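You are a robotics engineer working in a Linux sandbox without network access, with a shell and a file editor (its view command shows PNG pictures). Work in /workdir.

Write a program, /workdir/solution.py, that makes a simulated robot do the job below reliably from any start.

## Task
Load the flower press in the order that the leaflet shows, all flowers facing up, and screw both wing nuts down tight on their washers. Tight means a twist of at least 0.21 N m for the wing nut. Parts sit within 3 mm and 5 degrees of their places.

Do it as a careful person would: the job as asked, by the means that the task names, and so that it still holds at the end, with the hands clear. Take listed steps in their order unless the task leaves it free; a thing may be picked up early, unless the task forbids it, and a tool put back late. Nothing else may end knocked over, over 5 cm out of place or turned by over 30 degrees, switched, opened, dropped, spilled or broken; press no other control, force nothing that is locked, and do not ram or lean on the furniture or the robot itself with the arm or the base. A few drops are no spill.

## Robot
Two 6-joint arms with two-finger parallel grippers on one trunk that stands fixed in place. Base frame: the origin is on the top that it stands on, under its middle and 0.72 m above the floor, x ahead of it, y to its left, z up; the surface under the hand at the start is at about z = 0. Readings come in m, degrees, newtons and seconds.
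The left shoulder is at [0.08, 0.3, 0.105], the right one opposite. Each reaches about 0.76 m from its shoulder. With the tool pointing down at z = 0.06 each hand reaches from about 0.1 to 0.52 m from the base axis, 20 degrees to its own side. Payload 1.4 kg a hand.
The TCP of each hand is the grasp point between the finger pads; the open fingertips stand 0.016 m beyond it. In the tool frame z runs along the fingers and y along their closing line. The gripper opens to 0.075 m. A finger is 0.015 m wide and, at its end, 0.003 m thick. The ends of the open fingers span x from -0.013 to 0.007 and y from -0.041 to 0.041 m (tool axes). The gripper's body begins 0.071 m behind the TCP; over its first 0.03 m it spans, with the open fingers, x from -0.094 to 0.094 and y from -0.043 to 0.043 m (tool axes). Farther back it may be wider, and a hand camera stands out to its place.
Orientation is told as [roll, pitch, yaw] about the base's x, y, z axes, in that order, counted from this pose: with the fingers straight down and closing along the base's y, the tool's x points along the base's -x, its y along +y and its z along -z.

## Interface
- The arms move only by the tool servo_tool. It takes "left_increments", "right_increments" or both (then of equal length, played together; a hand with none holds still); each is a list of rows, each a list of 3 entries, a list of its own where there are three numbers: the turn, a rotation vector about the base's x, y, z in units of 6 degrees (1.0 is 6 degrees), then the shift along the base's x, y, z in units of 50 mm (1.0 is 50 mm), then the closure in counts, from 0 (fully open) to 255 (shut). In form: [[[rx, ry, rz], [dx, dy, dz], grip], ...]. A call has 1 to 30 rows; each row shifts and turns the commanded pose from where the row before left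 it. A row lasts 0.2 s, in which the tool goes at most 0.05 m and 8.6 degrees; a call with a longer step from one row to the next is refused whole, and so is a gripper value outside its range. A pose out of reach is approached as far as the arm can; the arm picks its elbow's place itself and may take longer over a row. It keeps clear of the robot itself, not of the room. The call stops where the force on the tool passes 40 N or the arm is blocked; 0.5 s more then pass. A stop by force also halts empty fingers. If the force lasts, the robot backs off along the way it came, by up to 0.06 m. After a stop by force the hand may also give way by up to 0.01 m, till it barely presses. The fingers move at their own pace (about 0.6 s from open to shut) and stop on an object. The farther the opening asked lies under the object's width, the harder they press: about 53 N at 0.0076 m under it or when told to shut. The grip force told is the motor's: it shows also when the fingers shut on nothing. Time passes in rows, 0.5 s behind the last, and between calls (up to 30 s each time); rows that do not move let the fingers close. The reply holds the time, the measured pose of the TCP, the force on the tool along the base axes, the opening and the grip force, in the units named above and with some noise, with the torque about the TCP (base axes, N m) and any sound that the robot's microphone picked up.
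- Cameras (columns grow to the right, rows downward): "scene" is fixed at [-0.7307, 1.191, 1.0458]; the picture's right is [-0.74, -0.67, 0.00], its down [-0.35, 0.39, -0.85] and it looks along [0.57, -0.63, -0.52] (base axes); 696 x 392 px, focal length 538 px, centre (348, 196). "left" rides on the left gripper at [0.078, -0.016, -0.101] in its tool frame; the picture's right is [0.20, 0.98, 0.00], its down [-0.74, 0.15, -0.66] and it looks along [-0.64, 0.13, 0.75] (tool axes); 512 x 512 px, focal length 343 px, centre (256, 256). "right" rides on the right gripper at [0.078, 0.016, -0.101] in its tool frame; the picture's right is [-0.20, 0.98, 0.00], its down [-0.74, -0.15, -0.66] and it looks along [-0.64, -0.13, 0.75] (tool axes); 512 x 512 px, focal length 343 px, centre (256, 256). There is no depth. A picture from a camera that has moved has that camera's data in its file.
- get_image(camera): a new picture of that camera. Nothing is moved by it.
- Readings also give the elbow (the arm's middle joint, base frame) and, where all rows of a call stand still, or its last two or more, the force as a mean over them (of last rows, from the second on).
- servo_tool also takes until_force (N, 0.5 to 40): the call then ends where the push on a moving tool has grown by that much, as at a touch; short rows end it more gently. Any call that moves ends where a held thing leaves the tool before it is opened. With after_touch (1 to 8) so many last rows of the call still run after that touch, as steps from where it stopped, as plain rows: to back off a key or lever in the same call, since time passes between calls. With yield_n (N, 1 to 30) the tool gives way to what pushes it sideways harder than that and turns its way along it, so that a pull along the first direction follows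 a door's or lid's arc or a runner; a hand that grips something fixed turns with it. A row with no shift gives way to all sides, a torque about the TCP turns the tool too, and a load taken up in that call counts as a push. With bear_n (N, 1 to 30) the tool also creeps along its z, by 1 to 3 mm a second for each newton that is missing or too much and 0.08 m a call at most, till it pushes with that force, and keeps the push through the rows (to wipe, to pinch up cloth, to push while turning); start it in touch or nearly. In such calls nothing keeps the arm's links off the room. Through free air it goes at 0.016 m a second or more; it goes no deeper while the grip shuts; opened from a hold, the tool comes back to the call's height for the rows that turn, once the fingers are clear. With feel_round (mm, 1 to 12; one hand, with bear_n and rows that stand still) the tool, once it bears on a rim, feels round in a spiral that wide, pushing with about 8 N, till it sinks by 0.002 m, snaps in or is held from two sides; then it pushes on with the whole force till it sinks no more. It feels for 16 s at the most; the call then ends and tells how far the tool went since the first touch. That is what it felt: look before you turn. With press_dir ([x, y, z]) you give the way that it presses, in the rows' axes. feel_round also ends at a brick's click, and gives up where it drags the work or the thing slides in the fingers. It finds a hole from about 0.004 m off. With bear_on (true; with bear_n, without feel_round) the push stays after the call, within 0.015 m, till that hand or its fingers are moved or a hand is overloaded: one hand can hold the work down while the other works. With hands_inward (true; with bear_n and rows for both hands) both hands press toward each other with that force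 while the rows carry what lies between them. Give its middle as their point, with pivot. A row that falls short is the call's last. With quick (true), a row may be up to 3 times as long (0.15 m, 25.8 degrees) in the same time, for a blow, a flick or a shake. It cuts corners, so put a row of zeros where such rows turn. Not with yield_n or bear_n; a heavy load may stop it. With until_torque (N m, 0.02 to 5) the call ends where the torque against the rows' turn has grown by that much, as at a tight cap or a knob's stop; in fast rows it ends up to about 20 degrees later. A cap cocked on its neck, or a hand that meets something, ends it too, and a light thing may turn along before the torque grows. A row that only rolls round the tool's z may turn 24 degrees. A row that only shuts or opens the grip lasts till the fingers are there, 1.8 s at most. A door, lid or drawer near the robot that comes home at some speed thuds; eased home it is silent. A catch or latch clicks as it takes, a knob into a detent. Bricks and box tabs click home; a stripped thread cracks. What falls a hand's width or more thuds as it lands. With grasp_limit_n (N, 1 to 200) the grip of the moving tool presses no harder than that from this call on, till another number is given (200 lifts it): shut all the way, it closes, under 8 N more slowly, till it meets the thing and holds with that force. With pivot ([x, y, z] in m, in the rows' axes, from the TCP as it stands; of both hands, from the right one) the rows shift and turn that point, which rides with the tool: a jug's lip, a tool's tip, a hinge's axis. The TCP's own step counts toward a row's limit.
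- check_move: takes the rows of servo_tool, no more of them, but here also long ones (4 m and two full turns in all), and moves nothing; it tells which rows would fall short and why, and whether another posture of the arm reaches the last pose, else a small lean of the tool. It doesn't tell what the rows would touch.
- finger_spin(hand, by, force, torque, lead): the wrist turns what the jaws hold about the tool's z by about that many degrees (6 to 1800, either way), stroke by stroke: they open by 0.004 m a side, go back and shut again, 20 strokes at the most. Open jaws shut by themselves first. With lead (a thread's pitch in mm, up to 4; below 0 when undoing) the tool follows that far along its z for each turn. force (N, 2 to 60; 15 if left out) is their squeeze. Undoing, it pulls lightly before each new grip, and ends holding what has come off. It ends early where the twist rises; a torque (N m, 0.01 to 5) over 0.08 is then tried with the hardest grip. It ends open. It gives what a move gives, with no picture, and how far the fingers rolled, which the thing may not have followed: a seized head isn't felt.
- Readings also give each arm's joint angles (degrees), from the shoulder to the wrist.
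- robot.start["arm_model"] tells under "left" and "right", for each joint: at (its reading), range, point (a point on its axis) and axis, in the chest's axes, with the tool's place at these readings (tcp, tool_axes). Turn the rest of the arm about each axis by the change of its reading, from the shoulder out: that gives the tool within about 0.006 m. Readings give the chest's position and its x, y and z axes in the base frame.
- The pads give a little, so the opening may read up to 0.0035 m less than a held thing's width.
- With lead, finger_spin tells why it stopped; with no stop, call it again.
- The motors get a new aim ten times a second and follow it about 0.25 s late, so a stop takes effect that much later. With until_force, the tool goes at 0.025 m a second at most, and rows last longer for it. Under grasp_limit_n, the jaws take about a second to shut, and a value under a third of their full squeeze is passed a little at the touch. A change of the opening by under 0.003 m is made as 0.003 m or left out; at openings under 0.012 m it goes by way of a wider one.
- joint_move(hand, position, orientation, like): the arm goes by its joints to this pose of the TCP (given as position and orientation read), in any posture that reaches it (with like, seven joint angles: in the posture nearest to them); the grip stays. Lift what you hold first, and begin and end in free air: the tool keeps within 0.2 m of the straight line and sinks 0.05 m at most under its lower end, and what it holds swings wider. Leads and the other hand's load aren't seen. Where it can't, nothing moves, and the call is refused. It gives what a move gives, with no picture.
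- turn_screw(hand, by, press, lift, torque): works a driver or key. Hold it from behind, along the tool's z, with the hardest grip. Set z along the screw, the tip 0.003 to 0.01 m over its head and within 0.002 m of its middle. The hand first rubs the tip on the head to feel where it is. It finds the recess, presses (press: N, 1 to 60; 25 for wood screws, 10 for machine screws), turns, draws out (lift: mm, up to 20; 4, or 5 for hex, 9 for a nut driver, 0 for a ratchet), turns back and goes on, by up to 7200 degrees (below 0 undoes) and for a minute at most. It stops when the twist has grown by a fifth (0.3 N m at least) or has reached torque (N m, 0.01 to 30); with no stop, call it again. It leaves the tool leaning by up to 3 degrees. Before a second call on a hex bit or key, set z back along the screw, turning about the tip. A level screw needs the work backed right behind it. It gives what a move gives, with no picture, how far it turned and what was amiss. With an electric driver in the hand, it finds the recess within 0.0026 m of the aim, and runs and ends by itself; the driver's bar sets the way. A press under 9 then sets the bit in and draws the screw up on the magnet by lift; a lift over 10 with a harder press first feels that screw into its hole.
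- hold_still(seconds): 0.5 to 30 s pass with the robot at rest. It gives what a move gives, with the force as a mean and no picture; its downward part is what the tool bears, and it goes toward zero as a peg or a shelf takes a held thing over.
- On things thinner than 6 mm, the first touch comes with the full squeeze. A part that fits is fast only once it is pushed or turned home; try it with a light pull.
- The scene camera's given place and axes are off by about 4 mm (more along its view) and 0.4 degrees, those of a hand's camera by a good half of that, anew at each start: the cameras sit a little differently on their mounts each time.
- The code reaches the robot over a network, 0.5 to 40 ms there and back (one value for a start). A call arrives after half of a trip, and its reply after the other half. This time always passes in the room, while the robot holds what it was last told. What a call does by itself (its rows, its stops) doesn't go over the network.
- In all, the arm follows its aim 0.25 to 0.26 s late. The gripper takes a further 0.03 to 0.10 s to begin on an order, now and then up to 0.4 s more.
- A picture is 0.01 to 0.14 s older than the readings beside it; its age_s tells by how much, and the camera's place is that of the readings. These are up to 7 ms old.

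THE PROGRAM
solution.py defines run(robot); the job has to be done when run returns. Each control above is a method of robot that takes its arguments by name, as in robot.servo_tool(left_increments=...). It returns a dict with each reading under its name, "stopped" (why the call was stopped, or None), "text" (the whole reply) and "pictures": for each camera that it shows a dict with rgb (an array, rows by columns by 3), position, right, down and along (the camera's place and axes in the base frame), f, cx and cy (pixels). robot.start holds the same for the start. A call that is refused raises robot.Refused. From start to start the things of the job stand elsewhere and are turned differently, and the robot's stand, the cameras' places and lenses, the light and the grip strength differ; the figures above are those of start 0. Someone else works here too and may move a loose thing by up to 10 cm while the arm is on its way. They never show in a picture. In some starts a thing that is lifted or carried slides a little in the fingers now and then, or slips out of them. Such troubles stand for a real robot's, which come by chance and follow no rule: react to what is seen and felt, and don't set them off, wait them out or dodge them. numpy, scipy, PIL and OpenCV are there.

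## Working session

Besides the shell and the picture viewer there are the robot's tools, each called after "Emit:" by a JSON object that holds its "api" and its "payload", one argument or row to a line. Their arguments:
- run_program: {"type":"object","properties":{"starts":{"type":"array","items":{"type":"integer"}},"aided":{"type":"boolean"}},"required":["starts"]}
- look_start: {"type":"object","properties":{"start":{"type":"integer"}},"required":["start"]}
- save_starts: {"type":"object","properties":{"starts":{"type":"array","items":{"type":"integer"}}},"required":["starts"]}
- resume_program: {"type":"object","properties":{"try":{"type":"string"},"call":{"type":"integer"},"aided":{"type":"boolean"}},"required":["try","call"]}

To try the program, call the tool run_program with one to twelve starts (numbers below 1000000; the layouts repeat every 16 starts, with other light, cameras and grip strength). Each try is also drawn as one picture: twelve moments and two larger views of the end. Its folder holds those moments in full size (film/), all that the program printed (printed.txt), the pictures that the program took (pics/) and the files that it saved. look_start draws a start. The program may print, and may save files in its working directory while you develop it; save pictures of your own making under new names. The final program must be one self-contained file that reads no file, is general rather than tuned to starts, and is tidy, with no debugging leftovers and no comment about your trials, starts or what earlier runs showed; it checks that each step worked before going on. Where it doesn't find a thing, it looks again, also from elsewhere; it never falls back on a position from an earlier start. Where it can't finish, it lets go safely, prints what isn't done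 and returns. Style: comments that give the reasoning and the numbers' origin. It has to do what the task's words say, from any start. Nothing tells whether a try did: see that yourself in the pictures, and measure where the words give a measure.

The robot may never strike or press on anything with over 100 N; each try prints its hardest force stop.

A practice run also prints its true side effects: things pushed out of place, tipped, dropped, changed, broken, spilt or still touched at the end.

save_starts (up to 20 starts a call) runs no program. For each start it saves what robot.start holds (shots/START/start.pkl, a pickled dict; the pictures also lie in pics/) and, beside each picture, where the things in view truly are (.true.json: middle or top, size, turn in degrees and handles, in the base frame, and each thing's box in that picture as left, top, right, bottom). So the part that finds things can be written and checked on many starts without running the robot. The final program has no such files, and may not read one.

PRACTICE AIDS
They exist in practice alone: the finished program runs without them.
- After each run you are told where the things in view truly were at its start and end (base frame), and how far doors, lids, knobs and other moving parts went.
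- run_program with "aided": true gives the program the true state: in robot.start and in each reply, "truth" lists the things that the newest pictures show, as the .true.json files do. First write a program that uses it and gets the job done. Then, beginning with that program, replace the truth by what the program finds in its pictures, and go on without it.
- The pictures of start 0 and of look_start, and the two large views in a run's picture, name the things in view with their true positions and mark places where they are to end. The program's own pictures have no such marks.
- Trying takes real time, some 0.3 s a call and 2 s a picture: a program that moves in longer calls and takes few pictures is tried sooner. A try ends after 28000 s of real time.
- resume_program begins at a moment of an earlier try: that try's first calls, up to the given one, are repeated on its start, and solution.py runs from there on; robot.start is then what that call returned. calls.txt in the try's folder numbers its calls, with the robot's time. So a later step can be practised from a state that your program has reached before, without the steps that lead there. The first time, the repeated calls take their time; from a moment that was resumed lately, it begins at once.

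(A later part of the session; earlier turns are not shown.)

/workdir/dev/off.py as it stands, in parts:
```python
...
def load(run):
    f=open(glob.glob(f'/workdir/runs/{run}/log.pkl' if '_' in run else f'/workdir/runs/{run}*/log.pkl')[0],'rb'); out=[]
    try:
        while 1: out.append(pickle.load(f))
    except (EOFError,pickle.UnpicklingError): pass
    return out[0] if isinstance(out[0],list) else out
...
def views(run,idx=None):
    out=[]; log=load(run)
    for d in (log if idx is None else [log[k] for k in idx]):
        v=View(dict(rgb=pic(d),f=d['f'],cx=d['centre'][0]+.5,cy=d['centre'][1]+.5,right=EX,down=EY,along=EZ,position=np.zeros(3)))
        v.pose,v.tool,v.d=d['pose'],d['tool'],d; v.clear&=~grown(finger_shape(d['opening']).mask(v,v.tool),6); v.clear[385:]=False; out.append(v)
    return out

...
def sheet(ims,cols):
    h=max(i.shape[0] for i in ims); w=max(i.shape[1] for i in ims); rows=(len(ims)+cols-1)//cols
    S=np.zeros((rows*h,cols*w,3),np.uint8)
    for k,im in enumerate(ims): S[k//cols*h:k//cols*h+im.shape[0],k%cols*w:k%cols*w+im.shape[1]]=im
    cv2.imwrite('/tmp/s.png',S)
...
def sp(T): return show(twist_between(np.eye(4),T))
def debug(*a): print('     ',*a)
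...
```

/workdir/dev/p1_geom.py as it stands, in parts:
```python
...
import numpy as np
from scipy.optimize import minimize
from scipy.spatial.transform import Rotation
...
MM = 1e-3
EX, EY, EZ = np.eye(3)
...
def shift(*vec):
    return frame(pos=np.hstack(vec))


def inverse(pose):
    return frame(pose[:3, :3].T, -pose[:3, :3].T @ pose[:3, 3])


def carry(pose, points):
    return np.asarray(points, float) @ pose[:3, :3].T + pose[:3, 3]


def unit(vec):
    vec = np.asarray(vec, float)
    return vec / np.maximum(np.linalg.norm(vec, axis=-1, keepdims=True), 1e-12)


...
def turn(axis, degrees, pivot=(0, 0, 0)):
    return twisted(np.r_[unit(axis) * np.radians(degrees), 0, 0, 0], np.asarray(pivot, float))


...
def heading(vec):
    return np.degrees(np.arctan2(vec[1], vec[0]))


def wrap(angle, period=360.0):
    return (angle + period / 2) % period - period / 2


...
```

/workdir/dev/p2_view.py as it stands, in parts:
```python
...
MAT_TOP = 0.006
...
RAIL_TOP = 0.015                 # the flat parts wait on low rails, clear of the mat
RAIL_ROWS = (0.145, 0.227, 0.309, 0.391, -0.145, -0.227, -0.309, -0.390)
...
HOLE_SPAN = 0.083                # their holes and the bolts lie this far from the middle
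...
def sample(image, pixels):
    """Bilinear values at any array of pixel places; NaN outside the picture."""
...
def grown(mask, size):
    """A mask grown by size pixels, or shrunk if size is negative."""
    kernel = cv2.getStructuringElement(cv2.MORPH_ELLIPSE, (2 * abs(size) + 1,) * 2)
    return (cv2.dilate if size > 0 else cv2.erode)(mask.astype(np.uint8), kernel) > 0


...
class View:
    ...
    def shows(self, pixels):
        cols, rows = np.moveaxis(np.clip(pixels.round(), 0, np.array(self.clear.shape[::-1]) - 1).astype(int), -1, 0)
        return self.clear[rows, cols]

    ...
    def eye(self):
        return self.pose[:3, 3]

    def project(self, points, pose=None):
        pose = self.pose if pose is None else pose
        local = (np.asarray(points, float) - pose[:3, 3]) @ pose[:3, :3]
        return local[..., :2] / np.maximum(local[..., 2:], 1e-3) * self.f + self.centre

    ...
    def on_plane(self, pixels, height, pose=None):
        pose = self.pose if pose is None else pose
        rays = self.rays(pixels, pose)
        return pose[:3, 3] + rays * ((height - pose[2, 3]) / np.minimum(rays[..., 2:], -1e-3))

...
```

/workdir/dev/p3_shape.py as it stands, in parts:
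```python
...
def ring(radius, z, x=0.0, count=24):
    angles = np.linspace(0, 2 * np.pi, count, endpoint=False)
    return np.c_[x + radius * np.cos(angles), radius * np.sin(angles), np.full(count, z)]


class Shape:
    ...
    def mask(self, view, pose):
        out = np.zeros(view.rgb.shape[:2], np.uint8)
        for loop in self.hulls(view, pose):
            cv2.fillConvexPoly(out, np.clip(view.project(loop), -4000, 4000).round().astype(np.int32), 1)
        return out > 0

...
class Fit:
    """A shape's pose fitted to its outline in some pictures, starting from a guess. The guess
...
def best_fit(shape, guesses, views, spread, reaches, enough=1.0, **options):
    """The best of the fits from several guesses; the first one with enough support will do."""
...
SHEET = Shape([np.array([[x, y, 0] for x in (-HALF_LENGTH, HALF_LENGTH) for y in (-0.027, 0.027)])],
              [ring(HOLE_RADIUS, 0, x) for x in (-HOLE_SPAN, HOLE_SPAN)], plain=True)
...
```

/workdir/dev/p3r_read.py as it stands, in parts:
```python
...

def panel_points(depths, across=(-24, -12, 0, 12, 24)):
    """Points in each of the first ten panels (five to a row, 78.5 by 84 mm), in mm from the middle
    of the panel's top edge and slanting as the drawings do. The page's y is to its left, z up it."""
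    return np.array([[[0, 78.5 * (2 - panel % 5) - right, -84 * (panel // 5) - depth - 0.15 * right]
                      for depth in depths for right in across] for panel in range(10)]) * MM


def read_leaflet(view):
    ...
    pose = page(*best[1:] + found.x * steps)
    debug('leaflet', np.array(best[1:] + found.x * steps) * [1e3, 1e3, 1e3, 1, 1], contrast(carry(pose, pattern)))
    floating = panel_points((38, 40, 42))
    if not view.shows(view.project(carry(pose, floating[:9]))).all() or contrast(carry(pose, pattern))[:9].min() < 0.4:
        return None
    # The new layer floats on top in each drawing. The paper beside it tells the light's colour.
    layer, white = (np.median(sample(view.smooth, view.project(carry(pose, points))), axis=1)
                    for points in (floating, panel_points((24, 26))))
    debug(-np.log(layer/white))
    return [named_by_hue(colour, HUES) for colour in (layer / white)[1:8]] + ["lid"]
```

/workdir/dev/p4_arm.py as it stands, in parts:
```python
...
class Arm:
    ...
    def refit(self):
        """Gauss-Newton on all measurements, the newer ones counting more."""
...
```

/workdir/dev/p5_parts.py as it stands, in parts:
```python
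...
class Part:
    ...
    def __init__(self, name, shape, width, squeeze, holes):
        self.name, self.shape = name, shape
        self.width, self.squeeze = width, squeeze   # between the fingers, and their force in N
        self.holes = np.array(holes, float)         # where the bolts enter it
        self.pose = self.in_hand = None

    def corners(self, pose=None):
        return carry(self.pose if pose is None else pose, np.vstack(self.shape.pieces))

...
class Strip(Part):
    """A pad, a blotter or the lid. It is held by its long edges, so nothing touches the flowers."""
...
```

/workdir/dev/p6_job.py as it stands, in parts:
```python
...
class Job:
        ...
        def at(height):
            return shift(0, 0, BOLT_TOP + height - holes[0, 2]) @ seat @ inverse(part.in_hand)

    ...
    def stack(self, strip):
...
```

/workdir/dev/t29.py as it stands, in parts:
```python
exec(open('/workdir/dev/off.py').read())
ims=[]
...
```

View /tmp/s.png

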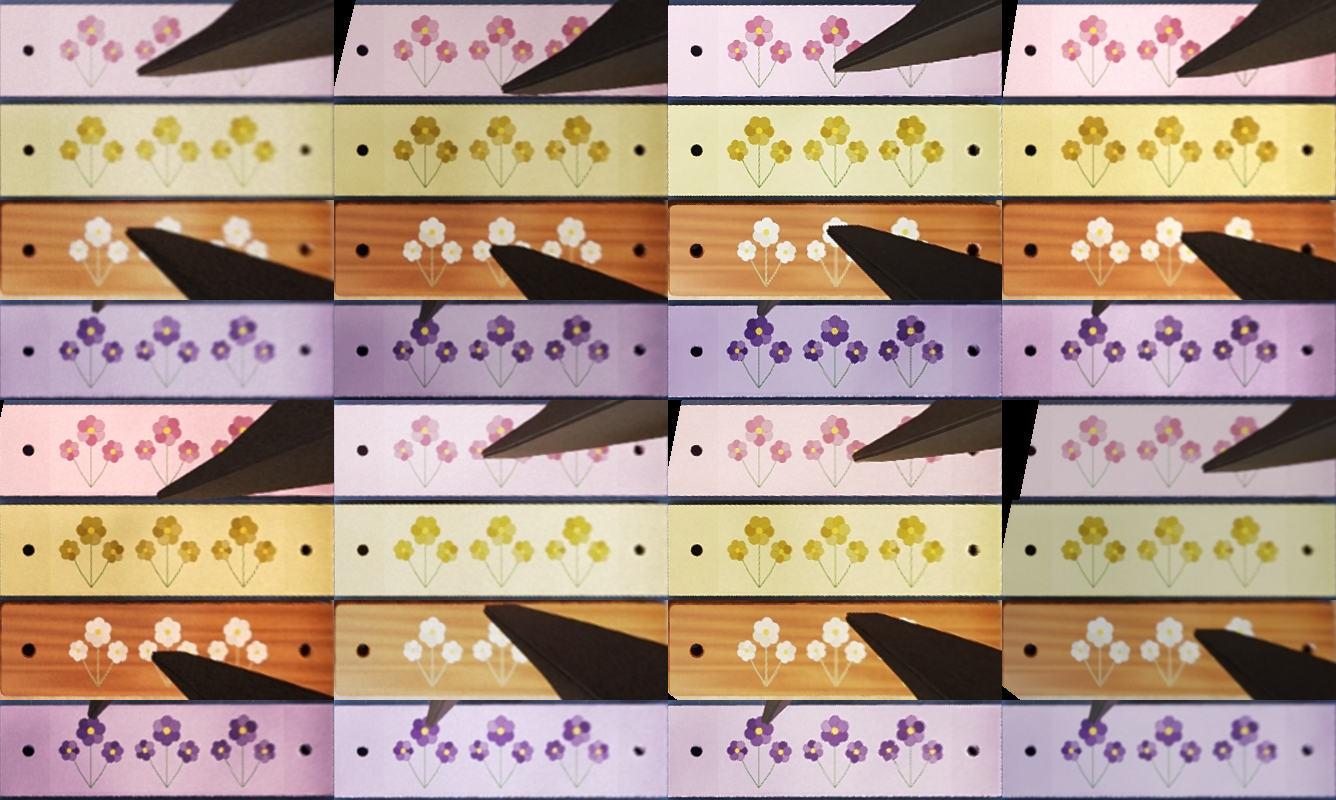

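```bash
cd /workdir/dev && cat > p5s_find.py <<'EOF'


# ---------------------------------------------------------------------------
# Finding the parts anywhere in a picture
# ---------------------------------------------------------------------------

class TopView:
    """What a picture shows of a level plane, seen from straight above. Rows go along x."""

    def __init__(self, view, height, cell, reach=0.36):
        self.cell = cell
        middle = view.on_plane([256, 170], height)[:2]
        middle = view.eye[:2] + (middle - view.eye[:2]) / max(1, np.linalg.norm(middle - view.eye[:2]) / 0.15)
        steps = np.arange(-reach, reach, cell)
        self.spots = np.stack(np.broadcast_arrays(middle[0] + steps[:, None], middle[1] + steps, height), -1)
        pixels = view.project(self.spots)
        self.seen = view.shows(pixels) & (np.linalg.norm(self.spots - view.eye, axis=-1) < 0.42)
        rows, cols = (np.flatnonzero(self.seen.any(axis)) for axis in (1, 0))
        box = np.s_[rows.min(initial=len(steps) - 2):rows.max(initial=1) + 1,
                    cols.min(initial=len(steps) - 2):cols.max(initial=1) + 1]
        self.spots, self.seen = self.spots[box], self.seen[box]
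        self.level = np.log(np.nan_to_num(sample(view.smooth, pixels[box])) + 20)
        self.slopes = np.stack([cv2.Sobel(self.level, -1, *order) / 8 for order in ((0, 1), (1, 0))], -1)

    def edges(self, normal):
        """From 0 to 1: how clearly there is an edge across this direction."""
        across = np.linalg.norm(self.slopes @ normal, axis=-1)
        along = np.linalg.norm(self.slopes @ [-normal[1], normal[0]], axis=-1)
        excess = np.maximum(across - 2 * along, 0)
        return (excess / (excess + 0.06) * grown(self.seen, -1)).astype(np.float32)

    def summed(self, values, points):
        """For each cell, the sum of values at these offsets from it."""
        cells = np.round(np.asarray(points)[:, :2] / self.cell).astype(int)
        size = np.abs(cells).max()
        kernel = np.zeros((2 * size + 1,) * 2, np.float32)
        np.add.at(kernel, tuple((cells + size).T), 1)
        return cv2.filter2D(values.astype(np.float32), -1, kernel, borderType=cv2.BORDER_CONSTANT)

    def peaks(self, score, least, apart):
        """The cells of the best scores, best first."""
        top = cv2.dilate(score, np.ones((2 * int(apart / self.cell) + 1,) * 2, np.uint8))
        return sorted(zip(*np.nonzero((score >= top) & (score > least))), key=lambda cell: -score[cell])


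def print_on(view, pose):
    """Which strip lies at pose with its print up, and its pose with the blossoms toward +y. The three
    large blossoms are compared with the ground beside them, so the light's colour drops out."""
    bunches = np.array([-43.5, 0, 43.5])[:, None, None] * EX
    petals = (bunches + ring(4, 0, count=12) + 11.5 * EY) * MM
    ground = (bunches + np.array([[x, y, 0] for x in (-17, 17) for y in (12, 16, 20)])) * MM
    found = []
    for way in (pose, pose @ turn(EZ, 180)):
        pixels = [view.project(carry(way, points)) for points in (petals, ground)]
        shown = view.shows(pixels[0]).all(1) & view.shows(pixels[1]).all(1)
        if not shown.any():
            return None, pose
        petal, paper = (np.median(sample(view.smooth, some[shown]), axis=1) + 5 for some in pixels)
        found.append((np.log(paper / petal).mean(0), way))
    absorbed, way = max(found, key=lambda entry: np.linalg.norm(entry[0]))
    view.absorbed = absorbed
    if np.linalg.norm(absorbed) < 0.15:
        return "pad", pose
    return "lid" if absorbed.sum() < 0 else max(BLOTTERS, key=lambda name: TINTS[name] @ absorbed), way


def find_strips(view):
    """The strips in a picture, as (name, fit): rectangles of their size with at least one end in view."""
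    top = TopView(view, RAIL_TOP + 3 * MM, 2 * MM)
    sides = np.array([[x, y, 0] for x in np.arange(-0.095, 0.096, 0.005) for y in (-0.0275, 0.0275)])
    ends = np.array([[x, y, 0] for x in (-0.1, 0.1) for y in np.arange(-0.024, 0.025, 0.003)])
    widen = np.ones((3, 3), np.uint8)   # the strip may lie 10 mm above or below the plane
    score, yaws = np.zeros(top.seen.shape, np.float32), np.zeros(top.seen.shape)
    for yaw in range(-90, 90, 3):
        way = turn(EZ, yaw)
        shares = [top.summed(cv2.dilate(top.edges(normal), widen), carry(way, points))
                  / (top.summed(top.seen, carry(way, points)) + 8)
                  for points, normal in ((sides[0::2], way[:2, 1]), (sides[1::2], way[:2, 1]), (ends, way[:2, 0]))]
        joint = np.cbrt(np.prod(shares, 0))
        yaws[joint > score], score = yaw, np.maximum(score, joint)
    found = []
    for cell in top.peaks(score, 0.35, 0.02)[:8]:
        guess = shift(top.spots[cell]) @ turn(EZ, yaws[cell])
        if any(np.linalg.norm(carry(inverse(fit.pose), guess[:3, 3]) / [0.15, 0.04, 1]) < 1 for _, fit in found):
            continue
        rough = Fit(SHEET, guess, [view], (3, 3, 3, 4 * MM, 4 * MM, 8 * MM), (10, 8, 6, 4, 2.5, 1.5))
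        name, pose = print_on(view, rough.pose)
        if name:
            fit = Strip(name).refit([view], pose)
            debug('strip', name, round(score[cell], 2), sp(fit.pose), round(rough.support, 2), round(fit.support, 2), view.absorbed)
            if fit.support > 0.45:
                found.append((name, fit))
    return found
EOF
python3 - <<'EOF'
s=open('/workdir/dev/p3r_read.py').read()
a=s.index('HUES = '); b=s.index('def panel_points')
s=s[:a]+'''# The share of red, green and blue that each kind of layer takes out of the light, on the page and
# as petals on their paper. Unlike the colours themselves, this holds in any light.
TINTS = {"pad": unit([0.15, 0.40, 0.90]), "pink": unit([0.22, 0.71, 0.67]),
         "yellow": unit([0.13, 0.23, 0.96]), "purple": unit([0.46, 0.77, 0.44])}
BLOTTERS = ("pink", "yellow", "purple")


'''+s[b:]
a=s.index('    debug(-np.log(layer/white))')
s=s[:a]+'''    names = ["pad"] * 4 + list(BLOTTERS)
    likeness = unit(np.log(white / layer))[1:8] @ np.array([TINTS[name] for name in names]).T
    debug(np.log(white / layer)[1:8].round(2).tolist(), likeness.max(1))
    return [names[k] for k in linear_sum_assignment(-likeness)[1]] + ["lid"]
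'''
open('/workdir/dev/p3r_read.py','w').write(s)
s=open('/workdir/dev/p1_geom.py').read()
s=s.replace('from scipy.optimize import minimize','from scipy.optimize import linear_sum_assignment, minimize')
open('/workdir/dev/p1_geom.py','w').write(s)
s=open('/workdir/dev/off.py').read()
s=s.replace("mask(v,v.tool),6)","mask(v,v.tool),3)")
open('/workdir/dev/off.py','w').write(s)
EOF
ls p*; cat > t30.py <<'EOF'
exec(open('/workdir/dev/off.py').read())
import time
for s in (105,109):
    for k,v in enumerate(views(f'025_start{s}')):
        if v.d['tag']!='tour' or not v.d['fixed'] or (s==109 and v.d['hand']=='left'): continue
        t=time.time(); print(s,k); f=find_strips(v); print('  -> %.1fs'%(time.time()-t),[(n,round(x.pose[1,3]*1e3)) for n,x in f])
EOF
python3 t30.py 2>&1 | cut -c1-170 | head -120
```

```text
p1_geom.py
p2_view.py
p3_shape.py
p3r_read.py
p4_arm.py
p5_parts.py
p5s_find.py
p6_job.py
105 0
      strip yellow 0.77 [  -0.25   -0.13    0.03   -0.13 -308.81   17.22] 0.86 0.86 [0.22 0.36 1.14]
      strip pink 0.7 [   0.13   -0.08    0.05   -0.29 -226.92   17.34] 0.83 0.83 [0.11 0.39 0.32]
      strip lid 0.64 [   2.69   -3.17    1.68    2.46 -396.     18.07] 0.47 0.52 [-0.21 -0.7  -1.23]
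  -> 2.0s [('yellow', -309), ('pink', -227), ('lid', -396)]
105 1
      strip purple 0.77 [   0.38   -0.27    0.03   -0.13 -144.86   16.78] 0.83 0.83 [0.55 0.8  0.53]
      strip pink 0.74 [   0.55   -0.4     0.03   -0.13 -226.75   16.67] 0.87 0.87 [0.15 0.49 0.43]
      strip yellow 0.54 [  -0.07   -0.23   -0.      0.02 -308.67   16.65] 0.86 0.86 [0.18 0.33 1.18]
      strip pad 0.54 [  2.72   1.91 -90.04 -73.18 -73.09  24.18] 0.38 0.45 [0.01 0.05 0.1 ]
  -> 1.8s [('purple', -145), ('pink', -227), ('yellow', -309)]
105 2
      strip purple 0.77 [   0.16   -0.19   -0.05   -0.09 -145.08   17.2 ] 0.82 0.82 [0.65 0.9  0.57]
      strip pad 0.73 [ -0.79  -1.27 -90.06   0.05  -4.34  22.2 ] 0.45 0.46 [0.01 0.04 0.03]
      strip purple 0.52 [ -3.27   1.59  90.05 -64.23 -75.76  24.68] 0.24 0.27 [0.94 0.64 0.58]
      strip pad 0.52 [18.47 14.22 90.4  57.77 -9.25 10.66] 0.23 0.28 [-0.05 -0.04 -0.04]
  -> 2.2s [('purple', -145), ('pad', -4)]
105 3
      strip purple 0.73 [   0.2    -0.05   -0.04   -0.02 -145.19   17.23] 0.85 0.85 [0.59 0.88 0.51]
      strip pad 0.53 [13.87 12.26 89.75 61.81 -7.07 -2.94] 0.2 0.28 [-0.05 -0.06 -0.06]
      strip purple 0.52 [ -4.61   0.7   89.37   0.41 -74.76  21.02] 0.37 0.39 [1.17 1.04 0.75]
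      strip lid 0.49 [  -2.12   -8.34   86.93  -88.89 -219.06   12.92] 0.17 0.46 [-0.84 -0.61 -0.41]
      strip lid 0.48 [ -0.52   2.34  90.73 -62.32 -17.95  23.37] 0.35 0.41 [ 0.07 -0.03 -0.14]
  -> 2.1s [('purple', -145), ('lid', -219)]
105 4
      strip purple 0.73 [   0.08   -0.17   -0.01   -0.07 -144.75   16.72] 0.79 0.79 [0.51 0.77 0.48]
      strip pink 0.7 [   0.72   -0.27   -0.02   -0.14 -226.98   16.9 ] 0.85 0.85 [0.12 0.36 0.3 ]
      strip pad 0.47 [ -0.04   0.65 -89.96 -73.38 -16.58  15.69] 0.19 0.27 [ 0.01 -0.02 -0.06]
  -> 2.0s [('purple', -145), ('pink', -227)]
105 5
      strip purple 0.75 [   0.02   -0.12    0.03   -0.13 -144.93   16.84] 0.84 0.85 [0.52 0.79 0.46]
      strip pink 0.71 [   0.07   -0.14   -0.     -0.18 -226.9    16.82] 0.87 0.87 [0.12 0.45 0.38]
      strip lid 0.56 [ -2.15  -1.24  89.53 -76.91 -21.05  32.45] 0.42 0.56 [-0.45 -0.52 -0.53]
  -> 2.0s [('purple', -145), ('pink', -227), ('lid', -21)]
105 6
      strip yellow 0.65 [   0.06    0.05    0.06   -0.03 -309.06   17.56] 0.84 0.84 [0.21 0.35 1.07]
      strip lid 0.62 [  -1.25   -1.38    0.32   -0.19 -390.55   23.7 ] 0.4 0.61 [-0.21 -0.66 -1.18]
  -> 1.9s [('yellow', -309), ('lid', -391)]
105 8
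      strip pad 0.7 [ -0.66   0.15  -0.27  -0.35 226.69  20.12] 0.76 0.77 [0.   0.01 0.02]
      strip pad 0.69 [ -0.11   0.1   -0.22  -0.12 390.49  19.66] 0.66 0.66 [0.   0.01 0.02]
      strip pad 0.68 [ -0.63   0.12  -0.23  -0.47 308.72  20.17] 0.75 0.75 [0.   0.   0.01]
      strip pad 0.41 [  0.13  -1.13 -90.45 -73.95 460.64  31.32] 0.31 0.31 [0.03 0.05 0.04]
      strip pad 0.39 [  1.32  -1.58 -90.51 -73.78 434.84  29.48] 0.19 0.23 [-0.04 -0.06 -0.07]
  -> 2.1s [('pad', 227), ('pad', 390), ('pad', 309)]
105 9
      strip pad 0.74 [  0.5   -0.09   0.02  -0.25 226.97  19.52] 0.74 0.74 [0.01 0.02 0.04]
      strip pad 0.72 [  0.45  -0.12   0.03  -0.27 308.88  19.69] 0.76 0.76 [-0.01 -0.02 -0.04]
      strip pad 0.69 [ -0.25  -0.24   0.01  -0.14 145.06  19.01] 0.77 0.77 [ 0.   -0.   -0.02]
  -> 1.9s [('pad', 227), ('pad', 309), ('pad', 145)]
105 10
      strip pad 0.67 [ -0.35  -0.09  -0.06  -0.24 145.02  19.16] 0.75 0.75 [0.01 0.03 0.05]
      strip pad 0.64 [  0.75  -1.6  -90.3   -3.23   0.59  22.85] 0.54 0.54 [-0.01 -0.05 -0.08]
      strip lid 0.5 [  0.16   0.06  90.22 -71.89  17.3   22.66] 0.14 0.35 [-0.28 -0.21 -0.13]
      strip pad 0.44 [-13.65  11.16 -90.8   55.73  16.54  12.53] 0.41 0.4 [-0.02 -0.02 -0.01]
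      strip lid 0.44 [  0.69  -0.14 -90.01 -89.28  16.35  15.58] 0.08 0.45 [-0.29 -0.2  -0.11]
      strip pad 0.43 [-11.73  14.12 -87.8   52.16  71.91  17.29] 0.32 0.33 [ 0.13  0.05 -0.04]
  -> 2.3s [('pad', 145), ('pad', 1), ('lid', 16)]
105 11
      strip purple 0.7 [  -0.51    0.06   -0.19    0.83 -145.24   16.88] 0.76 0.76 [0.27 0.44 0.3 ]
      strip pink 0.68 [  -0.71    0.18   -0.53    0.32 -224.71   18.28] 0.72 0.71 [0.1  0.25 0.22]
      strip pad 0.66 [  0.99   0.02 -89.86  -0.04   4.49  22.73] 0.46 0.49 [0.   0.02 0.01]
      strip pad 0.48 [-12.51  12.61 -89.25  62.81 -21.52  -4.  ] 0.33 0.33 [-0.04 -0.03 -0.03]
  -> 2.4s [('purple', -145), ('pink', -225), ('pad', 4)]
105 12
      strip pad 0.66 [ -0.48  -0.08  -0.11  -0.   144.82  18.33] 0.78 0.78 [0.01 0.02 0.02]
      strip pad 0.63 [  1.23  -0.58 -89.65  -2.91   1.33  21.18] 0.47 0.49 [-0.01 -0.05 -0.08]
      strip purple 0.43 [  2.69   1.31 -90.08 -74.5   73.35  23.46] 0.29 0.3 [ 0.42  0.2  -0.08]
  -> 1.7s [('pad', 145), ('pad', 1)]
105 13
      strip purple 0.48 [  1.07  -2.12  90.47 -71.12   0.21  26.88] 0.29 0.37 [0.35 0.26 0.17]
      strip lid 0.46 [   8.96    1.07   -1.75  -24.23 -154.37   15.24] 0.78 0.79 [-0.16 -0.28 -0.11]
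      strip lid 0.4 [  5.4  -15.97 178.11 -16.24 -86.78  11.53] 0.28 0.31 [-0.29 -0.25 -0.01]
      strip lid 0.39 [  1.93  -0.12 -89.67 -70.05 -99.18  18.37] 0.25 0.29 [-0.24 -0.28 -0.22]
      strip lid 0.38 [ -0.66  -0.47  90.07 -70.57  48.18  20.31] 0.26 0.43 [-0.15 -0.21 -0.18]
  -> 1.8s [('lid', -154)]
105 14
      strip pad 0.7 [  0.24  -2.1  -91.36  -0.63   0.79  17.85] 0.45 0.45 [-0.   -0.01 -0.01]
      strip lid 0.51 [ -6.55  -6.78  89.87 -76.53  -8.17  29.88] 0.3 0.38 [-0.12 -0.18 -0.14]
      strip purple 0.5 [  -0.7    -0.17    0.16  -52.55 -145.9    16.18] 0.71 0.72 [0.32 0.54 0.28]
      strip pad 0.46 [ -9.14  10.59 -88.25  58.31  -0.21   9.27] 0.38 0.4 [-0.04 -0.03 -0.02]
      strip purple 0.43 [ -0.62   0.54 -89.97 -78.86 -61.02  26.21] 0.3 0.31 [0.41 0.38 0.36]
  -> 2.0s [('pad', 1), ('purple', -146)]
105 15
      strip purple 0.7 [  -0.32    0.14   -0.41    0.75 -145.03   16.82] 0.73 0.73 [0.25 0.39 0.26]
      strip pad 0.69 [  2.06   0.45 -89.63  -0.08   0.84  21.01] 0.49 0.49 [0.02 0.06 0.08]
      strip pad 0.49 [-15.05  14.31 -89.35  59.03   0.22   7.63] 0.31 0.31 [-0.03 -0.03 -0.02]
  -> 2.0s [('purple', -145), ('pad', 1)]
109 0
      strip yellow 0.77 [  -0.98    0.12    0.02   -0.17 -308.52   17.84] 0.82 0.82 [0.11 0.17 1.1 ]
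      strip pink 0.73 [  -0.31    0.3     0.07   -0.28 -226.97   17.85] 0.77 0.77 [0.07 0.17 0.19]
      strip lid 0.64 [   6.04   -1.16    1.02    2.27 -396.52   19.32] 0.55 0.57 [-0.11 -0.32 -0.71]
  -> 1.7s [('yellow', -309), ('pink', -227), ('lid', -397)]
109 1
      strip purple 0.77 [   1.97   -0.09    0.1    -0.21 -145.67   17.33] 0.75 0.75 [0.31 0.55 0.31]
      strip pink 0.7 [   1.37   -0.24    0.01   -0.2  -227.06   17.34] 0.82 0.82 [0.1  0.28 0.24]
      strip yellow 0.62 [   0.2     0.2    -0.05   -0.26 -308.52   17.49] 0.82 0.82 [0.11 0.16 1.06]
  -> 1.9s [('purple', -146), ('pink', -227), ('yellow', -309)]
109 2
      strip purple 0.77 [   1.49   -0.12   -0.02    0.02 -145.61   17.53] 0.75 0.75 [0.37 0.68 0.32]
      strip pad 0.71 [ -1.33  -2.28 -90.3   -0.89  -6.47  25.8 ] 0.49 0.5 [0.   0.02 0.05]
      strip pad 0.49 [16.7  16.13 89.   57.98 -5.2  10.75] 0.26 0.33 [-0.03 -0.02 -0.02]
  -> 2.1s [('purple', -146), ('pad', -6)]
109 3
      strip purple 0.73 [   1.39   -0.11   -0.06   -0.05 -145.68   17.61] 0.77 0.77 [0.34 0.63 0.29]
      strip lid 0.5 [ -3.24  14.89  91.97   0.05 -75.08  15.02] 0.23 0.29 [-0.06 -0.15 -0.3 ]
      strip pad 0.5 [20.44 14.53 90.42 64.12  7.28 -3.24] 0.18 0.26 [-0.04 -0.03 -0.03]
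      strip purple 0.47 [ -0.2    0.7   90.11 -62.89 -12.52  24.5 ] 0.31 0.31 [ 0.48  0.18 -0.01]
      strip purple 0.45 [  -0.96    0.56  -89.88  -84.22 -218.3    17.28] 0.39 0.36 [0.59 0.39 0.23]
  -> 2.1s [('purple', -146)]
109 4
      strip purple 0.7 [   1.53   -0.14    0.04   -0.38 -146.42   18.34] 0.76 0.76 [0.33 0.6  0.3 ]
      strip pink 0.67 [  -0.97   -0.17   -0.03   -0.53 -227.71   19.63] 0.79 0.78 [0.09 0.26 0.21]
      strip pad 0.44 [ -2.46   3.23 -86.47 -71.05 -18.16  18.14] 0.2 0.2 [0.14 0.05 0.02]
  -> 1.9s [('purple', -146), ('pink', -228)]
109 5
      strip purple 0.74 [   0.18    0.13    0.07   -0.81 -145.37   17.87] 0.76 0.76 [0.29 0.55 0.27]
      strip pink 0.69 [  -0.02    0.02   -0.02   -0.74 -226.9    17.63] 0.81 0.81 [0.09 0.26 0.22]
      strip purple 0.55 [ -6.43  20.17  75.75 -53.81 -12.67  -8.2 ] 0.19 0.2 [0.41 0.22 0.07]
      strip lid 0.54 [  0.94   0.24  90.19 -72.5  -71.48  15.42] 0.31 0.37 [-0.28 -0.14  0.01]
```

```bash
cd /workdir/dev && python3 - <<'EOF'
s=open('p5s_find.py').read()
a=s.index('def find_strips(view):')
s=s[:a]+'''def looks_like_strip(view, pose):
    """A strip has an even, not blue margin, and dark holes wherever they are in view."""
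    def levels(points):
        pixels = view.project(carry(pose, points))
        return np.log(sample(view.smooth, pixels[view.shows(pixels)]) + 20)

    margin = levels([[x, y, 0] for x in np.arange(-0.095, 0.096, 0.01) for y in (-0.024, 0.024)])
    holes = [(levels(ring(1.5 * MM, 0, x, 6)), levels(ring(7 * MM, 0, x, 12))) for x in (-HOLE_SPAN, HOLE_SPAN)]
    contrasts = [np.median(around[:, 0]) - np.median(inside[:, 0]) for inside, around in holes
                 if len(inside) + len(around) > 15]
    if len(margin) < 15 or not contrasts:
        return False
    tints = margin - margin.mean(1, keepdims=True)
    debug('  like', np.array(contrasts), np.percentile(np.linalg.norm(tints - np.median(tints, 0), axis=1), 80))
    return min(contrasts) > 0.3 and np.percentile(np.linalg.norm(tints - np.median(tints, 0), axis=1), 80) < 0.15


def find_strips(view):
    """The strips in a picture: rectangles of their size with at least one end in view."""
    top = TopView(view, RAIL_TOP + 3 * MM, 2 * MM)
    sides = [[[x, y, 0] for x in np.arange(-0.095, 0.096, 0.005)] for y in (-0.0275, 0.0275)]
    ends = [[x, y, 0] for x in (-0.1, 0.1) for y in np.arange(-0.024, 0.025, 0.003)]
    widen = np.ones((3, 3), np.uint8)   # the strip may lie 10 mm above or below the plane
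    score, yaws = np.zeros(top.seen.shape, np.float32), np.zeros(top.seen.shape)
    for yaw in range(-90, 90, 3):
        way = turn(EZ, yaw)
        along, across = (cv2.dilate(top.edges(way[:2, axis]), widen) for axis in (0, 1))
        joint = np.cbrt(np.prod([top.mean(edges, carry(way, points))
                                 for points, edges in ((sides[0], across), (sides[1], across), (ends, along))], 0))
        yaws[joint > score], score = yaw, np.maximum(score, joint)
    found = []
    for cell in top.peaks(score, 0.4, 0.02)[:8]:
        guess = shift(top.spots[cell]) @ turn(EZ, yaws[cell])
        if any(np.linalg.norm(carry(inverse(strip.pose), guess[:3, 3]) / [0.15, 0.04, 1]) < 1 for strip in found):
            continue
        rough = Fit(SHEET, guess, [view], (3, 3, 3, 4 * MM, 4 * MM, 8 * MM), (10, 8, 6, 4, 2.5, 1.5))
        name, pose = print_on(view, rough.pose)
        if name:
            strip = Strip(name)
            # Seen from afar, its height shows only poorly, so the usual ones are tried.
            spots = [view.on_plane(view.project(pose[:3, 3]), floor + strip.thickness) for floor in (RAIL_TOP, MAT_TOP)]
            level = turn(EZ, heading(pose[:3, 0]))
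            fit = best_fit(strip.shape, [shift(spot) @ level for spot in spots] + [pose], [view],
                           strip.spread, strip.reaches, 0.6)
            debug('strip', name, round(score[cell], 2), sp(fit.pose), round(fit.support, 2))
            if fit.support > 0.45 and looks_like_strip(view, fit.pose):
                found.append(strip.seen(fit, view))
    return found
'''
s=s.replace("    view.absorbed = absorbed\n","")
s=s.replace('''    def summed(self, values, points):
        """For each cell, the sum of values at these offsets from it."""''','''    def mean(self, values, points):
        """For each cell, the mean of values at these offsets from it; less where few of them are seen."""''')
s=s.replace('''        return cv2.filter2D(values.astype(np.float32), -1, kernel, borderType=cv2.BORDER_CONSTANT)
''','''        total, count = (cv2.filter2D(layer.astype(np.float32), -1, kernel, borderType=cv2.BORDER_CONSTANT)
                        for layer in (values, self.seen))
        return np.maximum(total, 0) / (count + 0.2 * len(cells))
''')
open('p5s_find.py','w').write(s)
s=open('p5_parts.py').read()
s=s.replace('''    def corners(self''','''    def seen(self, fit, view):
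        """Takes a fit as its pose. Its merit is the greater, the more of it showed and the nearer."""
        self.pose = fit.pose
        self.merit = fit.support * fit.count / np.linalg.norm(fit.pose[:3, 3] - view.eye)
        return self

    def corners(self''')
s=s.replace("        self.pose = self.in_hand = None\n","        self.pose = self.in_hand = self.merit = None\n")
open('p5_parts.py','w').write(s)
EOF
cat > t30.py <<'EOF'
exec(open('/workdir/dev/off.py').read())
debug=lambda *a:None
T=dict(zip(RAIL_ROWS,['pad']*4+['purple','pink','yellow','lid']))
def one(s):
    got={r:[] for r in RAIL_ROWS}; fp=[]
    for k,v in enumerate(views(f'025_start{s}')):
        if v.d['tag']!='tour' or not v.d['fixed'] or (s in(109,110) and v.d['hand']=='left'): continue
        for st in find_strips(v):
            p=st.pose[:3,3]; r=min(RAIL_ROWS,key=lambda r:abs(r-p[1])); e=np.linalg.norm(p-[0,r,RAIL_TOP+st.thickness])*1e3
            if np.linalg.norm(p[:2])<.015: continue
            if e<12 and st.name==T[r] and (st.name=='pad' or st.pose[0,0]>0): got[r].append((st.merit,e))
            else: fp.append((k,st.name,(p*1e3).round(),round(st.merit)))
    return '%d '%s+' '.join('%d:%.0f/%.0f'%(len(g),max(g)[1],max(x[1] for x in g)) if g else '--' for g in got.values())+' FP %s'%fp
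from multiprocessing import Pool
for l in Pool(2).map(one,(96,97,99,100,102,103,105,107,108,109,110,111)): print(l)
EOF
time OMP_NUM_THREADS=1 python3 t30.py 2>&1 | cut -c1-260
```

```text
96 3:0/0 2:0/0 1:1/1 1:0/0 8:1/1 5:1/2 1:2/2 2:2/12 FP []
97 3:0/0 1:0/0 1:0/0 -- 8:1/1 4:0/1 1:1/1 2:2/7 FP []
99 3:0/1 1:0/0 2:0/0 1:0/0 8:1/1 5:0/1 1:1/1 1:2/2 FP [(0, 'lid', array([   4., -396.,   16.]), 444)]
100 3:0/1 1:0/0 2:1/1 1:2/2 8:0/1 5:1/1 1:0/0 1:4/4 FP []
102 2:1/1 1:1/1 1:1/1 -- 9:1/2 5:0/1 1:1/1 1:2/2 FP [(0, 'lid', array([   2., -401.,   14.]), 380)]
103 3:0/1 2:0/1 1:0/0 1:0/0 8:1/1 5:0/1 1:1/1 2:2/8 FP []
105 3:0/0 2:1/1 2:1/1 1:1/1 8:0/1 5:0/1 3:0/0 2:2/8 FP []
107 3:0/1 1:0/0 2:1/1 1:0/0 8:1/1 5:1/1 1:1/1 1:2/2 FP [(0, 'lid', array([   4., -400.,   13.]), 336), (0, 'purple', array([  53., -144.,   16.]), 293)]
108 2:0/0 2:0/1 2:1/1 1:0/0 4:1/1 3:0/0 1:0/0 1:9/9 FP []
109 -- -- -- -- 5:1/2 4:0/2 2:1/1 1:3/3 FP []
110 -- -- -- -- 6:0/2 4:0/1 2:0/1 2:4/9 FP []
111 3:1/1 2:0/0 2:1/1 1:1/1 8:1/2 3:1/3 1:2/2 2:2/8 FP [(11, 'pad', array([  -0., -224.,   19.]), 248), (12, 'pad', array([-3., 20., 22.]), 256)]
real	2m4.636s
user	3m52.542s
sys	0m0.860s
```

```bash
cd /workdir/dev && python3 - <<'EOF'
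s=open('p5s_find.py').read()
a=s.index("            # Seen from afar"); b=s.index("            debug('strip'")
s=s[:a]+'''            # From afar its height shows poorly: most likely it lies level, on rails or on the mat.
            fit = Fit(strip.shape, pose, [view], strip.spread, strip.reaches)
            for floor in (MAT_TOP, RAIL_TOP):
                spot = view.on_plane(view.project(pose[:3, 3]), floor + strip.thickness)
                level = Fit(strip.shape, shift(spot) @ turn(EZ, heading(pose[:3, 0])), [view],
                            (0.2, 0.2, 3, 4 * MM, 4 * MM, 0.2 * MM), strip.reaches)
                fit = level if level.support > fit.support - 0.06 else fit
'''+s[b:]
open('p5s_find.py','w').write(s)
EOF
cat > t31.py <<'EOF'
exec(open('/workdir/dev/off.py').read())
rec=[]
def debug(*a): rec.append(a)
T=dict(zip(RAIL_ROWS,['pad']*4+['purple','pink','yellow','lid']))
def one(s):
    out=[]
    for k,v in enumerate(views(f'025_start{s}')):
        if v.d['tag']!='tour' or not v.d['fixed'] or (s in(109,110) and v.d['hand']=='left'): continue
        rec.clear(); find_strips(v)
        for i,a in enumerate(rec):
            if a[0]=='strip':
                p=a[3][3:]; r=min(RAIL_ROWS,key=lambda r:abs(r*1e3-p[1])); e=np.linalg.norm(p[:2]-[0,r*1e3])
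                if np.linalg.norm(p[:2])<25: continue
                like=rec[i+1] if i+1<len(rec) and rec[i+1][0]=='  like' else (0,[-9],9)
                out.append((s,k,e<12,a[1],round(e,1),a[2],a[4],min(like[1]),like[2]))
    return out
from multiprocessing import Pool
R=sum(Pool(2).map(one,(97,99,102,107,111,108)),[])
for n in('pad','purple','pink','yellow','lid'):
    t=np.array([r[4:] for r in R if r[2] and r[3]==n],float); print(n,len(t),'nolike',(t[:,3]==-9).sum()); t=t[t[:,3]>-9]; print('   ',np.percentile(t,[0,10,50,90,100],axis=0).T.round(2).tolist())
print([(r[0],r[1],r[3],r[4],r[6],round(float(r[7]),2),round(float(r[8]),2)) for r in R if not r[2] and r[7]>-9])
EOF
time OMP_NUM_THREADS=1 python3 t31.py 2>&1 | sed 's/np.float64//g' | cut -c1-2500
```

```text
pad 40 nolike 1
    [[0.1, 0.1, 0.2, 0.42, 2.9], [0.6, 0.65, 0.7, 0.75, 0.76], [0.66, 0.73, 0.81, 0.84, 0.85], [0.35, 1.12, 1.53, 2.28, 2.46], [0.0, 0.03, 0.07, 0.12, 0.14]]
purple 45 nolike 0
    [[0.1, 0.2, 0.4, 0.7, 0.9], [0.6, 0.69, 0.73, 0.78, 0.78], [0.65, 0.7, 0.79, 0.82, 0.83], [0.52, 0.73, 1.18, 1.92, 1.96], [0.0, 0.01, 0.01, 0.03, 0.04]]
pink 26 nolike 1
    [[0.1, 0.2, 0.3, 0.84, 1.4], [0.67, 0.69, 0.72, 0.74, 0.75], [0.73, 0.75, 0.81, 0.85, 0.86], [0.37, 0.58, 1.39, 2.01, 2.11], [0.0, 0.0, 0.01, 0.02, 0.03]]
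yellow 11 nolike 5
    [[0.2, 0.25, 0.3, 0.4, 0.4], [0.76, 0.76, 0.78, 0.78, 0.78], [0.68, 0.75, 0.82, 0.84, 0.85], [0.9, 0.99, 1.17, 1.38, 1.42], [0.02, 0.02, 0.03, 0.05, 0.05]]
lid 11 nolike 0
    [[0.1, 0.5, 1.2, 7.5, 9.9], [0.63, 0.64, 0.66, 0.67, 0.68], [0.49, 0.51, 0.55, 0.61, 0.63], [0.5, 0.5, 1.29, 1.57, 1.79], [0.08, 0.08, 0.09, 0.11, 0.15]]
[(97, 0, 'pink', (93.6), (0.72), 0.1, 0.0), (97, 6, 'yellow', (48.1), (0.65), 0.13, 0.05), (97, 6, 'lid', (54.0), (0.45), 0.06, 0.06), (97, 10, 'lid', (156.5), (0.5), -0.01, 0.05), (99, 6, 'yellow', (48.2), (0.68), 0.06, 0.03), (99, 6, 'lid', (22.9), (0.46), -0.01, 0.43), (99, 10, 'pad', (157.0), (0.51), -0.03, 0.03), (99, 13, 'lid', (128.4), (0.53), 0.02, 0.19), (99, 14, 'pad', (154.8), (0.49), -0.01, 0.03), (102, 6, 'pad', (63.8), (0.66), 0.02, 0.05), (102, 9, 'pad', (19.0), (0.55), -0.0, 0.06), (102, 13, 'purple', (145.8), (0.45), -0.01, 0.04), (107, 0, 'purple', (53.2), (0.61), 0.39, 0.02), (107, 6, 'yellow', (48.0), (0.63), 0.12, 0.08), (107, 6, 'lid', (54.0), (0.45), 0.07, 0.09), (107, 10, 'lid', (146.7), (0.51), 0.01, 0.04), (107, 10, 'lid', (156.4), (0.55), -0.02, 0.06), (107, 10, 'pad', (156.0), (0.51), -0.04, 0.04), (107, 13, 'lid', (133.5), (0.53), -0.01, 0.3), (107, 14, 'pad', (148.8), (0.46), -0.01, 0.03), (107, 15, 'lid', (143.0), (0.45), 0.02, 0.05), (111, 6, 'yellow', (49.9), (0.65), 0.08, 0.01), (111, 6, 'lid', (62.6), (0.47), -0.01, 0.04), (111, 10, 'lid', (157.0), (0.51), 0.0, 0.07), (111, 10, 'pad', (138.3), (0.46), -0.0, 0.06), (111, 14, 'pad', (79.7), (0.45), -0.0, 0.48), (111, 14, 'pad', (156.6), (0.47), -0.0, 0.03), (108, 6, 'lid', (156.4), (0.48), -0.01, 0.04)]
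real	1m5.152s
user	2m1.009s
sys	0m0.474s
```

```bash
cd /workdir/dev && cat > t32.py <<'EOF'
exec(open('/workdir/dev/off.py').read())
for n in range(16):
    seen={}
    for f in glob.glob(f'/workdir/shots/{n}/**/*.true.json',recursive=True):
        t=json.load(open(f)); t=t['things'] if isinstance(t,dict) else t
        for x in t: seen[(x['name'],tuple(x['centre']))]=x
    out=[]
    for (name,c),x in seen.items():
        if 'nut' in name: out.append('(%d,%d,%d) r%d yaw %d rel %d tilt %d'%(*np.array(c)*1e3,np.hypot(*c[:2])*1e3,x['yaw'],abs(wrap(x['yaw']-heading(c),180)),x['tilt']))
    others=['%s(%d,%d,%d)'%(name[:12],*np.array(c)*1e3) for (name,c),x in seen.items() if not any(k in name for k in('nut','pad','blotter','press','washer','leaflet','mat')) and c[0]<.42 and -.02<c[2]<.1 and abs(c[1])<.62]
    print(n,' | '.join(out),others)
ims=[]
for s in (96,97,99,100,102,103,105,107,108,111):
    row=0
    for v in views(f'025_start{s}'):
        if v.d['tag']!='tour' or not v.d['fixed'] or v.d['hand']!='left': continue
        for t in v.d['truth']:
            if 'nut' in t['name']:
                p=v.project(np.array(t['centre'])-[.275,.25 if s==108 else .05,0]).round().astype(int)
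                if 45<p[0]<467 and 45<p[1]<340 and v.clear[p[1],p[0]] and row<4:
                    ims.append(cv2.resize(v.rgb[p[1]-45:p[1]+45,p[0]-45:p[0]+45,::-1].astype(np.uint8),None,fx=1.6,fy=1.6,interpolation=cv2.INTER_CUBIC)); row+=1
sheet(ims,9)
EOF
python3 t32.py
```

```text
0  ['project boar(275,50,8)']
1 (72,54,5) r90 yaw 112 rel 75 tilt 117 | (99,158,5) r186 yaw 146 rel 88 tilt 117 ['project boar(275,50,8)']
2 (187,66,11) r198 yaw -117 rel 43 tilt 117 | (80,9,5) r80 yaw -26 rel 32 tilt 117 ['project boar(275,50,8)']
3 (67,118,5) r135 yaw -119 rel 0 tilt 117 ['project boar(275,50,8)']
4 (140,143,5) r200 yaw -67 rel 67 tilt 117 ['project boar(275,50,8)']
5 (96,89,5) r130 yaw 111 rel 68 tilt 117 | (114,153,5) r190 yaw -105 rel 21 tilt 117 ['project boar(275,50,8)']
6 (97,-13,5) r97 yaw -6 rel 1 tilt 117 ['project boar(275,50,8)']
7 (216,135,11) r254 yaw -102 rel 45 tilt 117 | (121,-71,5) r140 yaw 115 rel 34 tilt 117 ['project boar(275,50,8)']
8  ['project boar(275,50,8)']
9 (123,170,5) r209 yaw -117 rel 8 tilt 117 | (116,-67,5) r133 yaw -61 rel 30 tilt 117 ['project boar(275,50,8)']
10 (70,-48,5) r84 yaw 121 rel 24 tilt 117 | (143,-13,6) r143 yaw -48 rel 42 tilt 98 ['project boar(275,50,8)']
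11 (109,-58,5) r123 yaw 147 rel 4 tilt 117 ['project boar(275,50,8)']
12 (218,265,11) r343 yaw -92 rel 37 tilt 117 ['project boar(275,250,8)']
13  ['project boar(275,50,8)']
14 (213,103,11) r236 yaw -68 rel 86 tilt 117 | (144,90,6) r169 yaw 32 rel 0 tilt 96 ['project boar(275,50,8)']
15 (206,98,11) r228 yaw -133 rel 21 tilt 117 ['project boar(275,50,8)']
```

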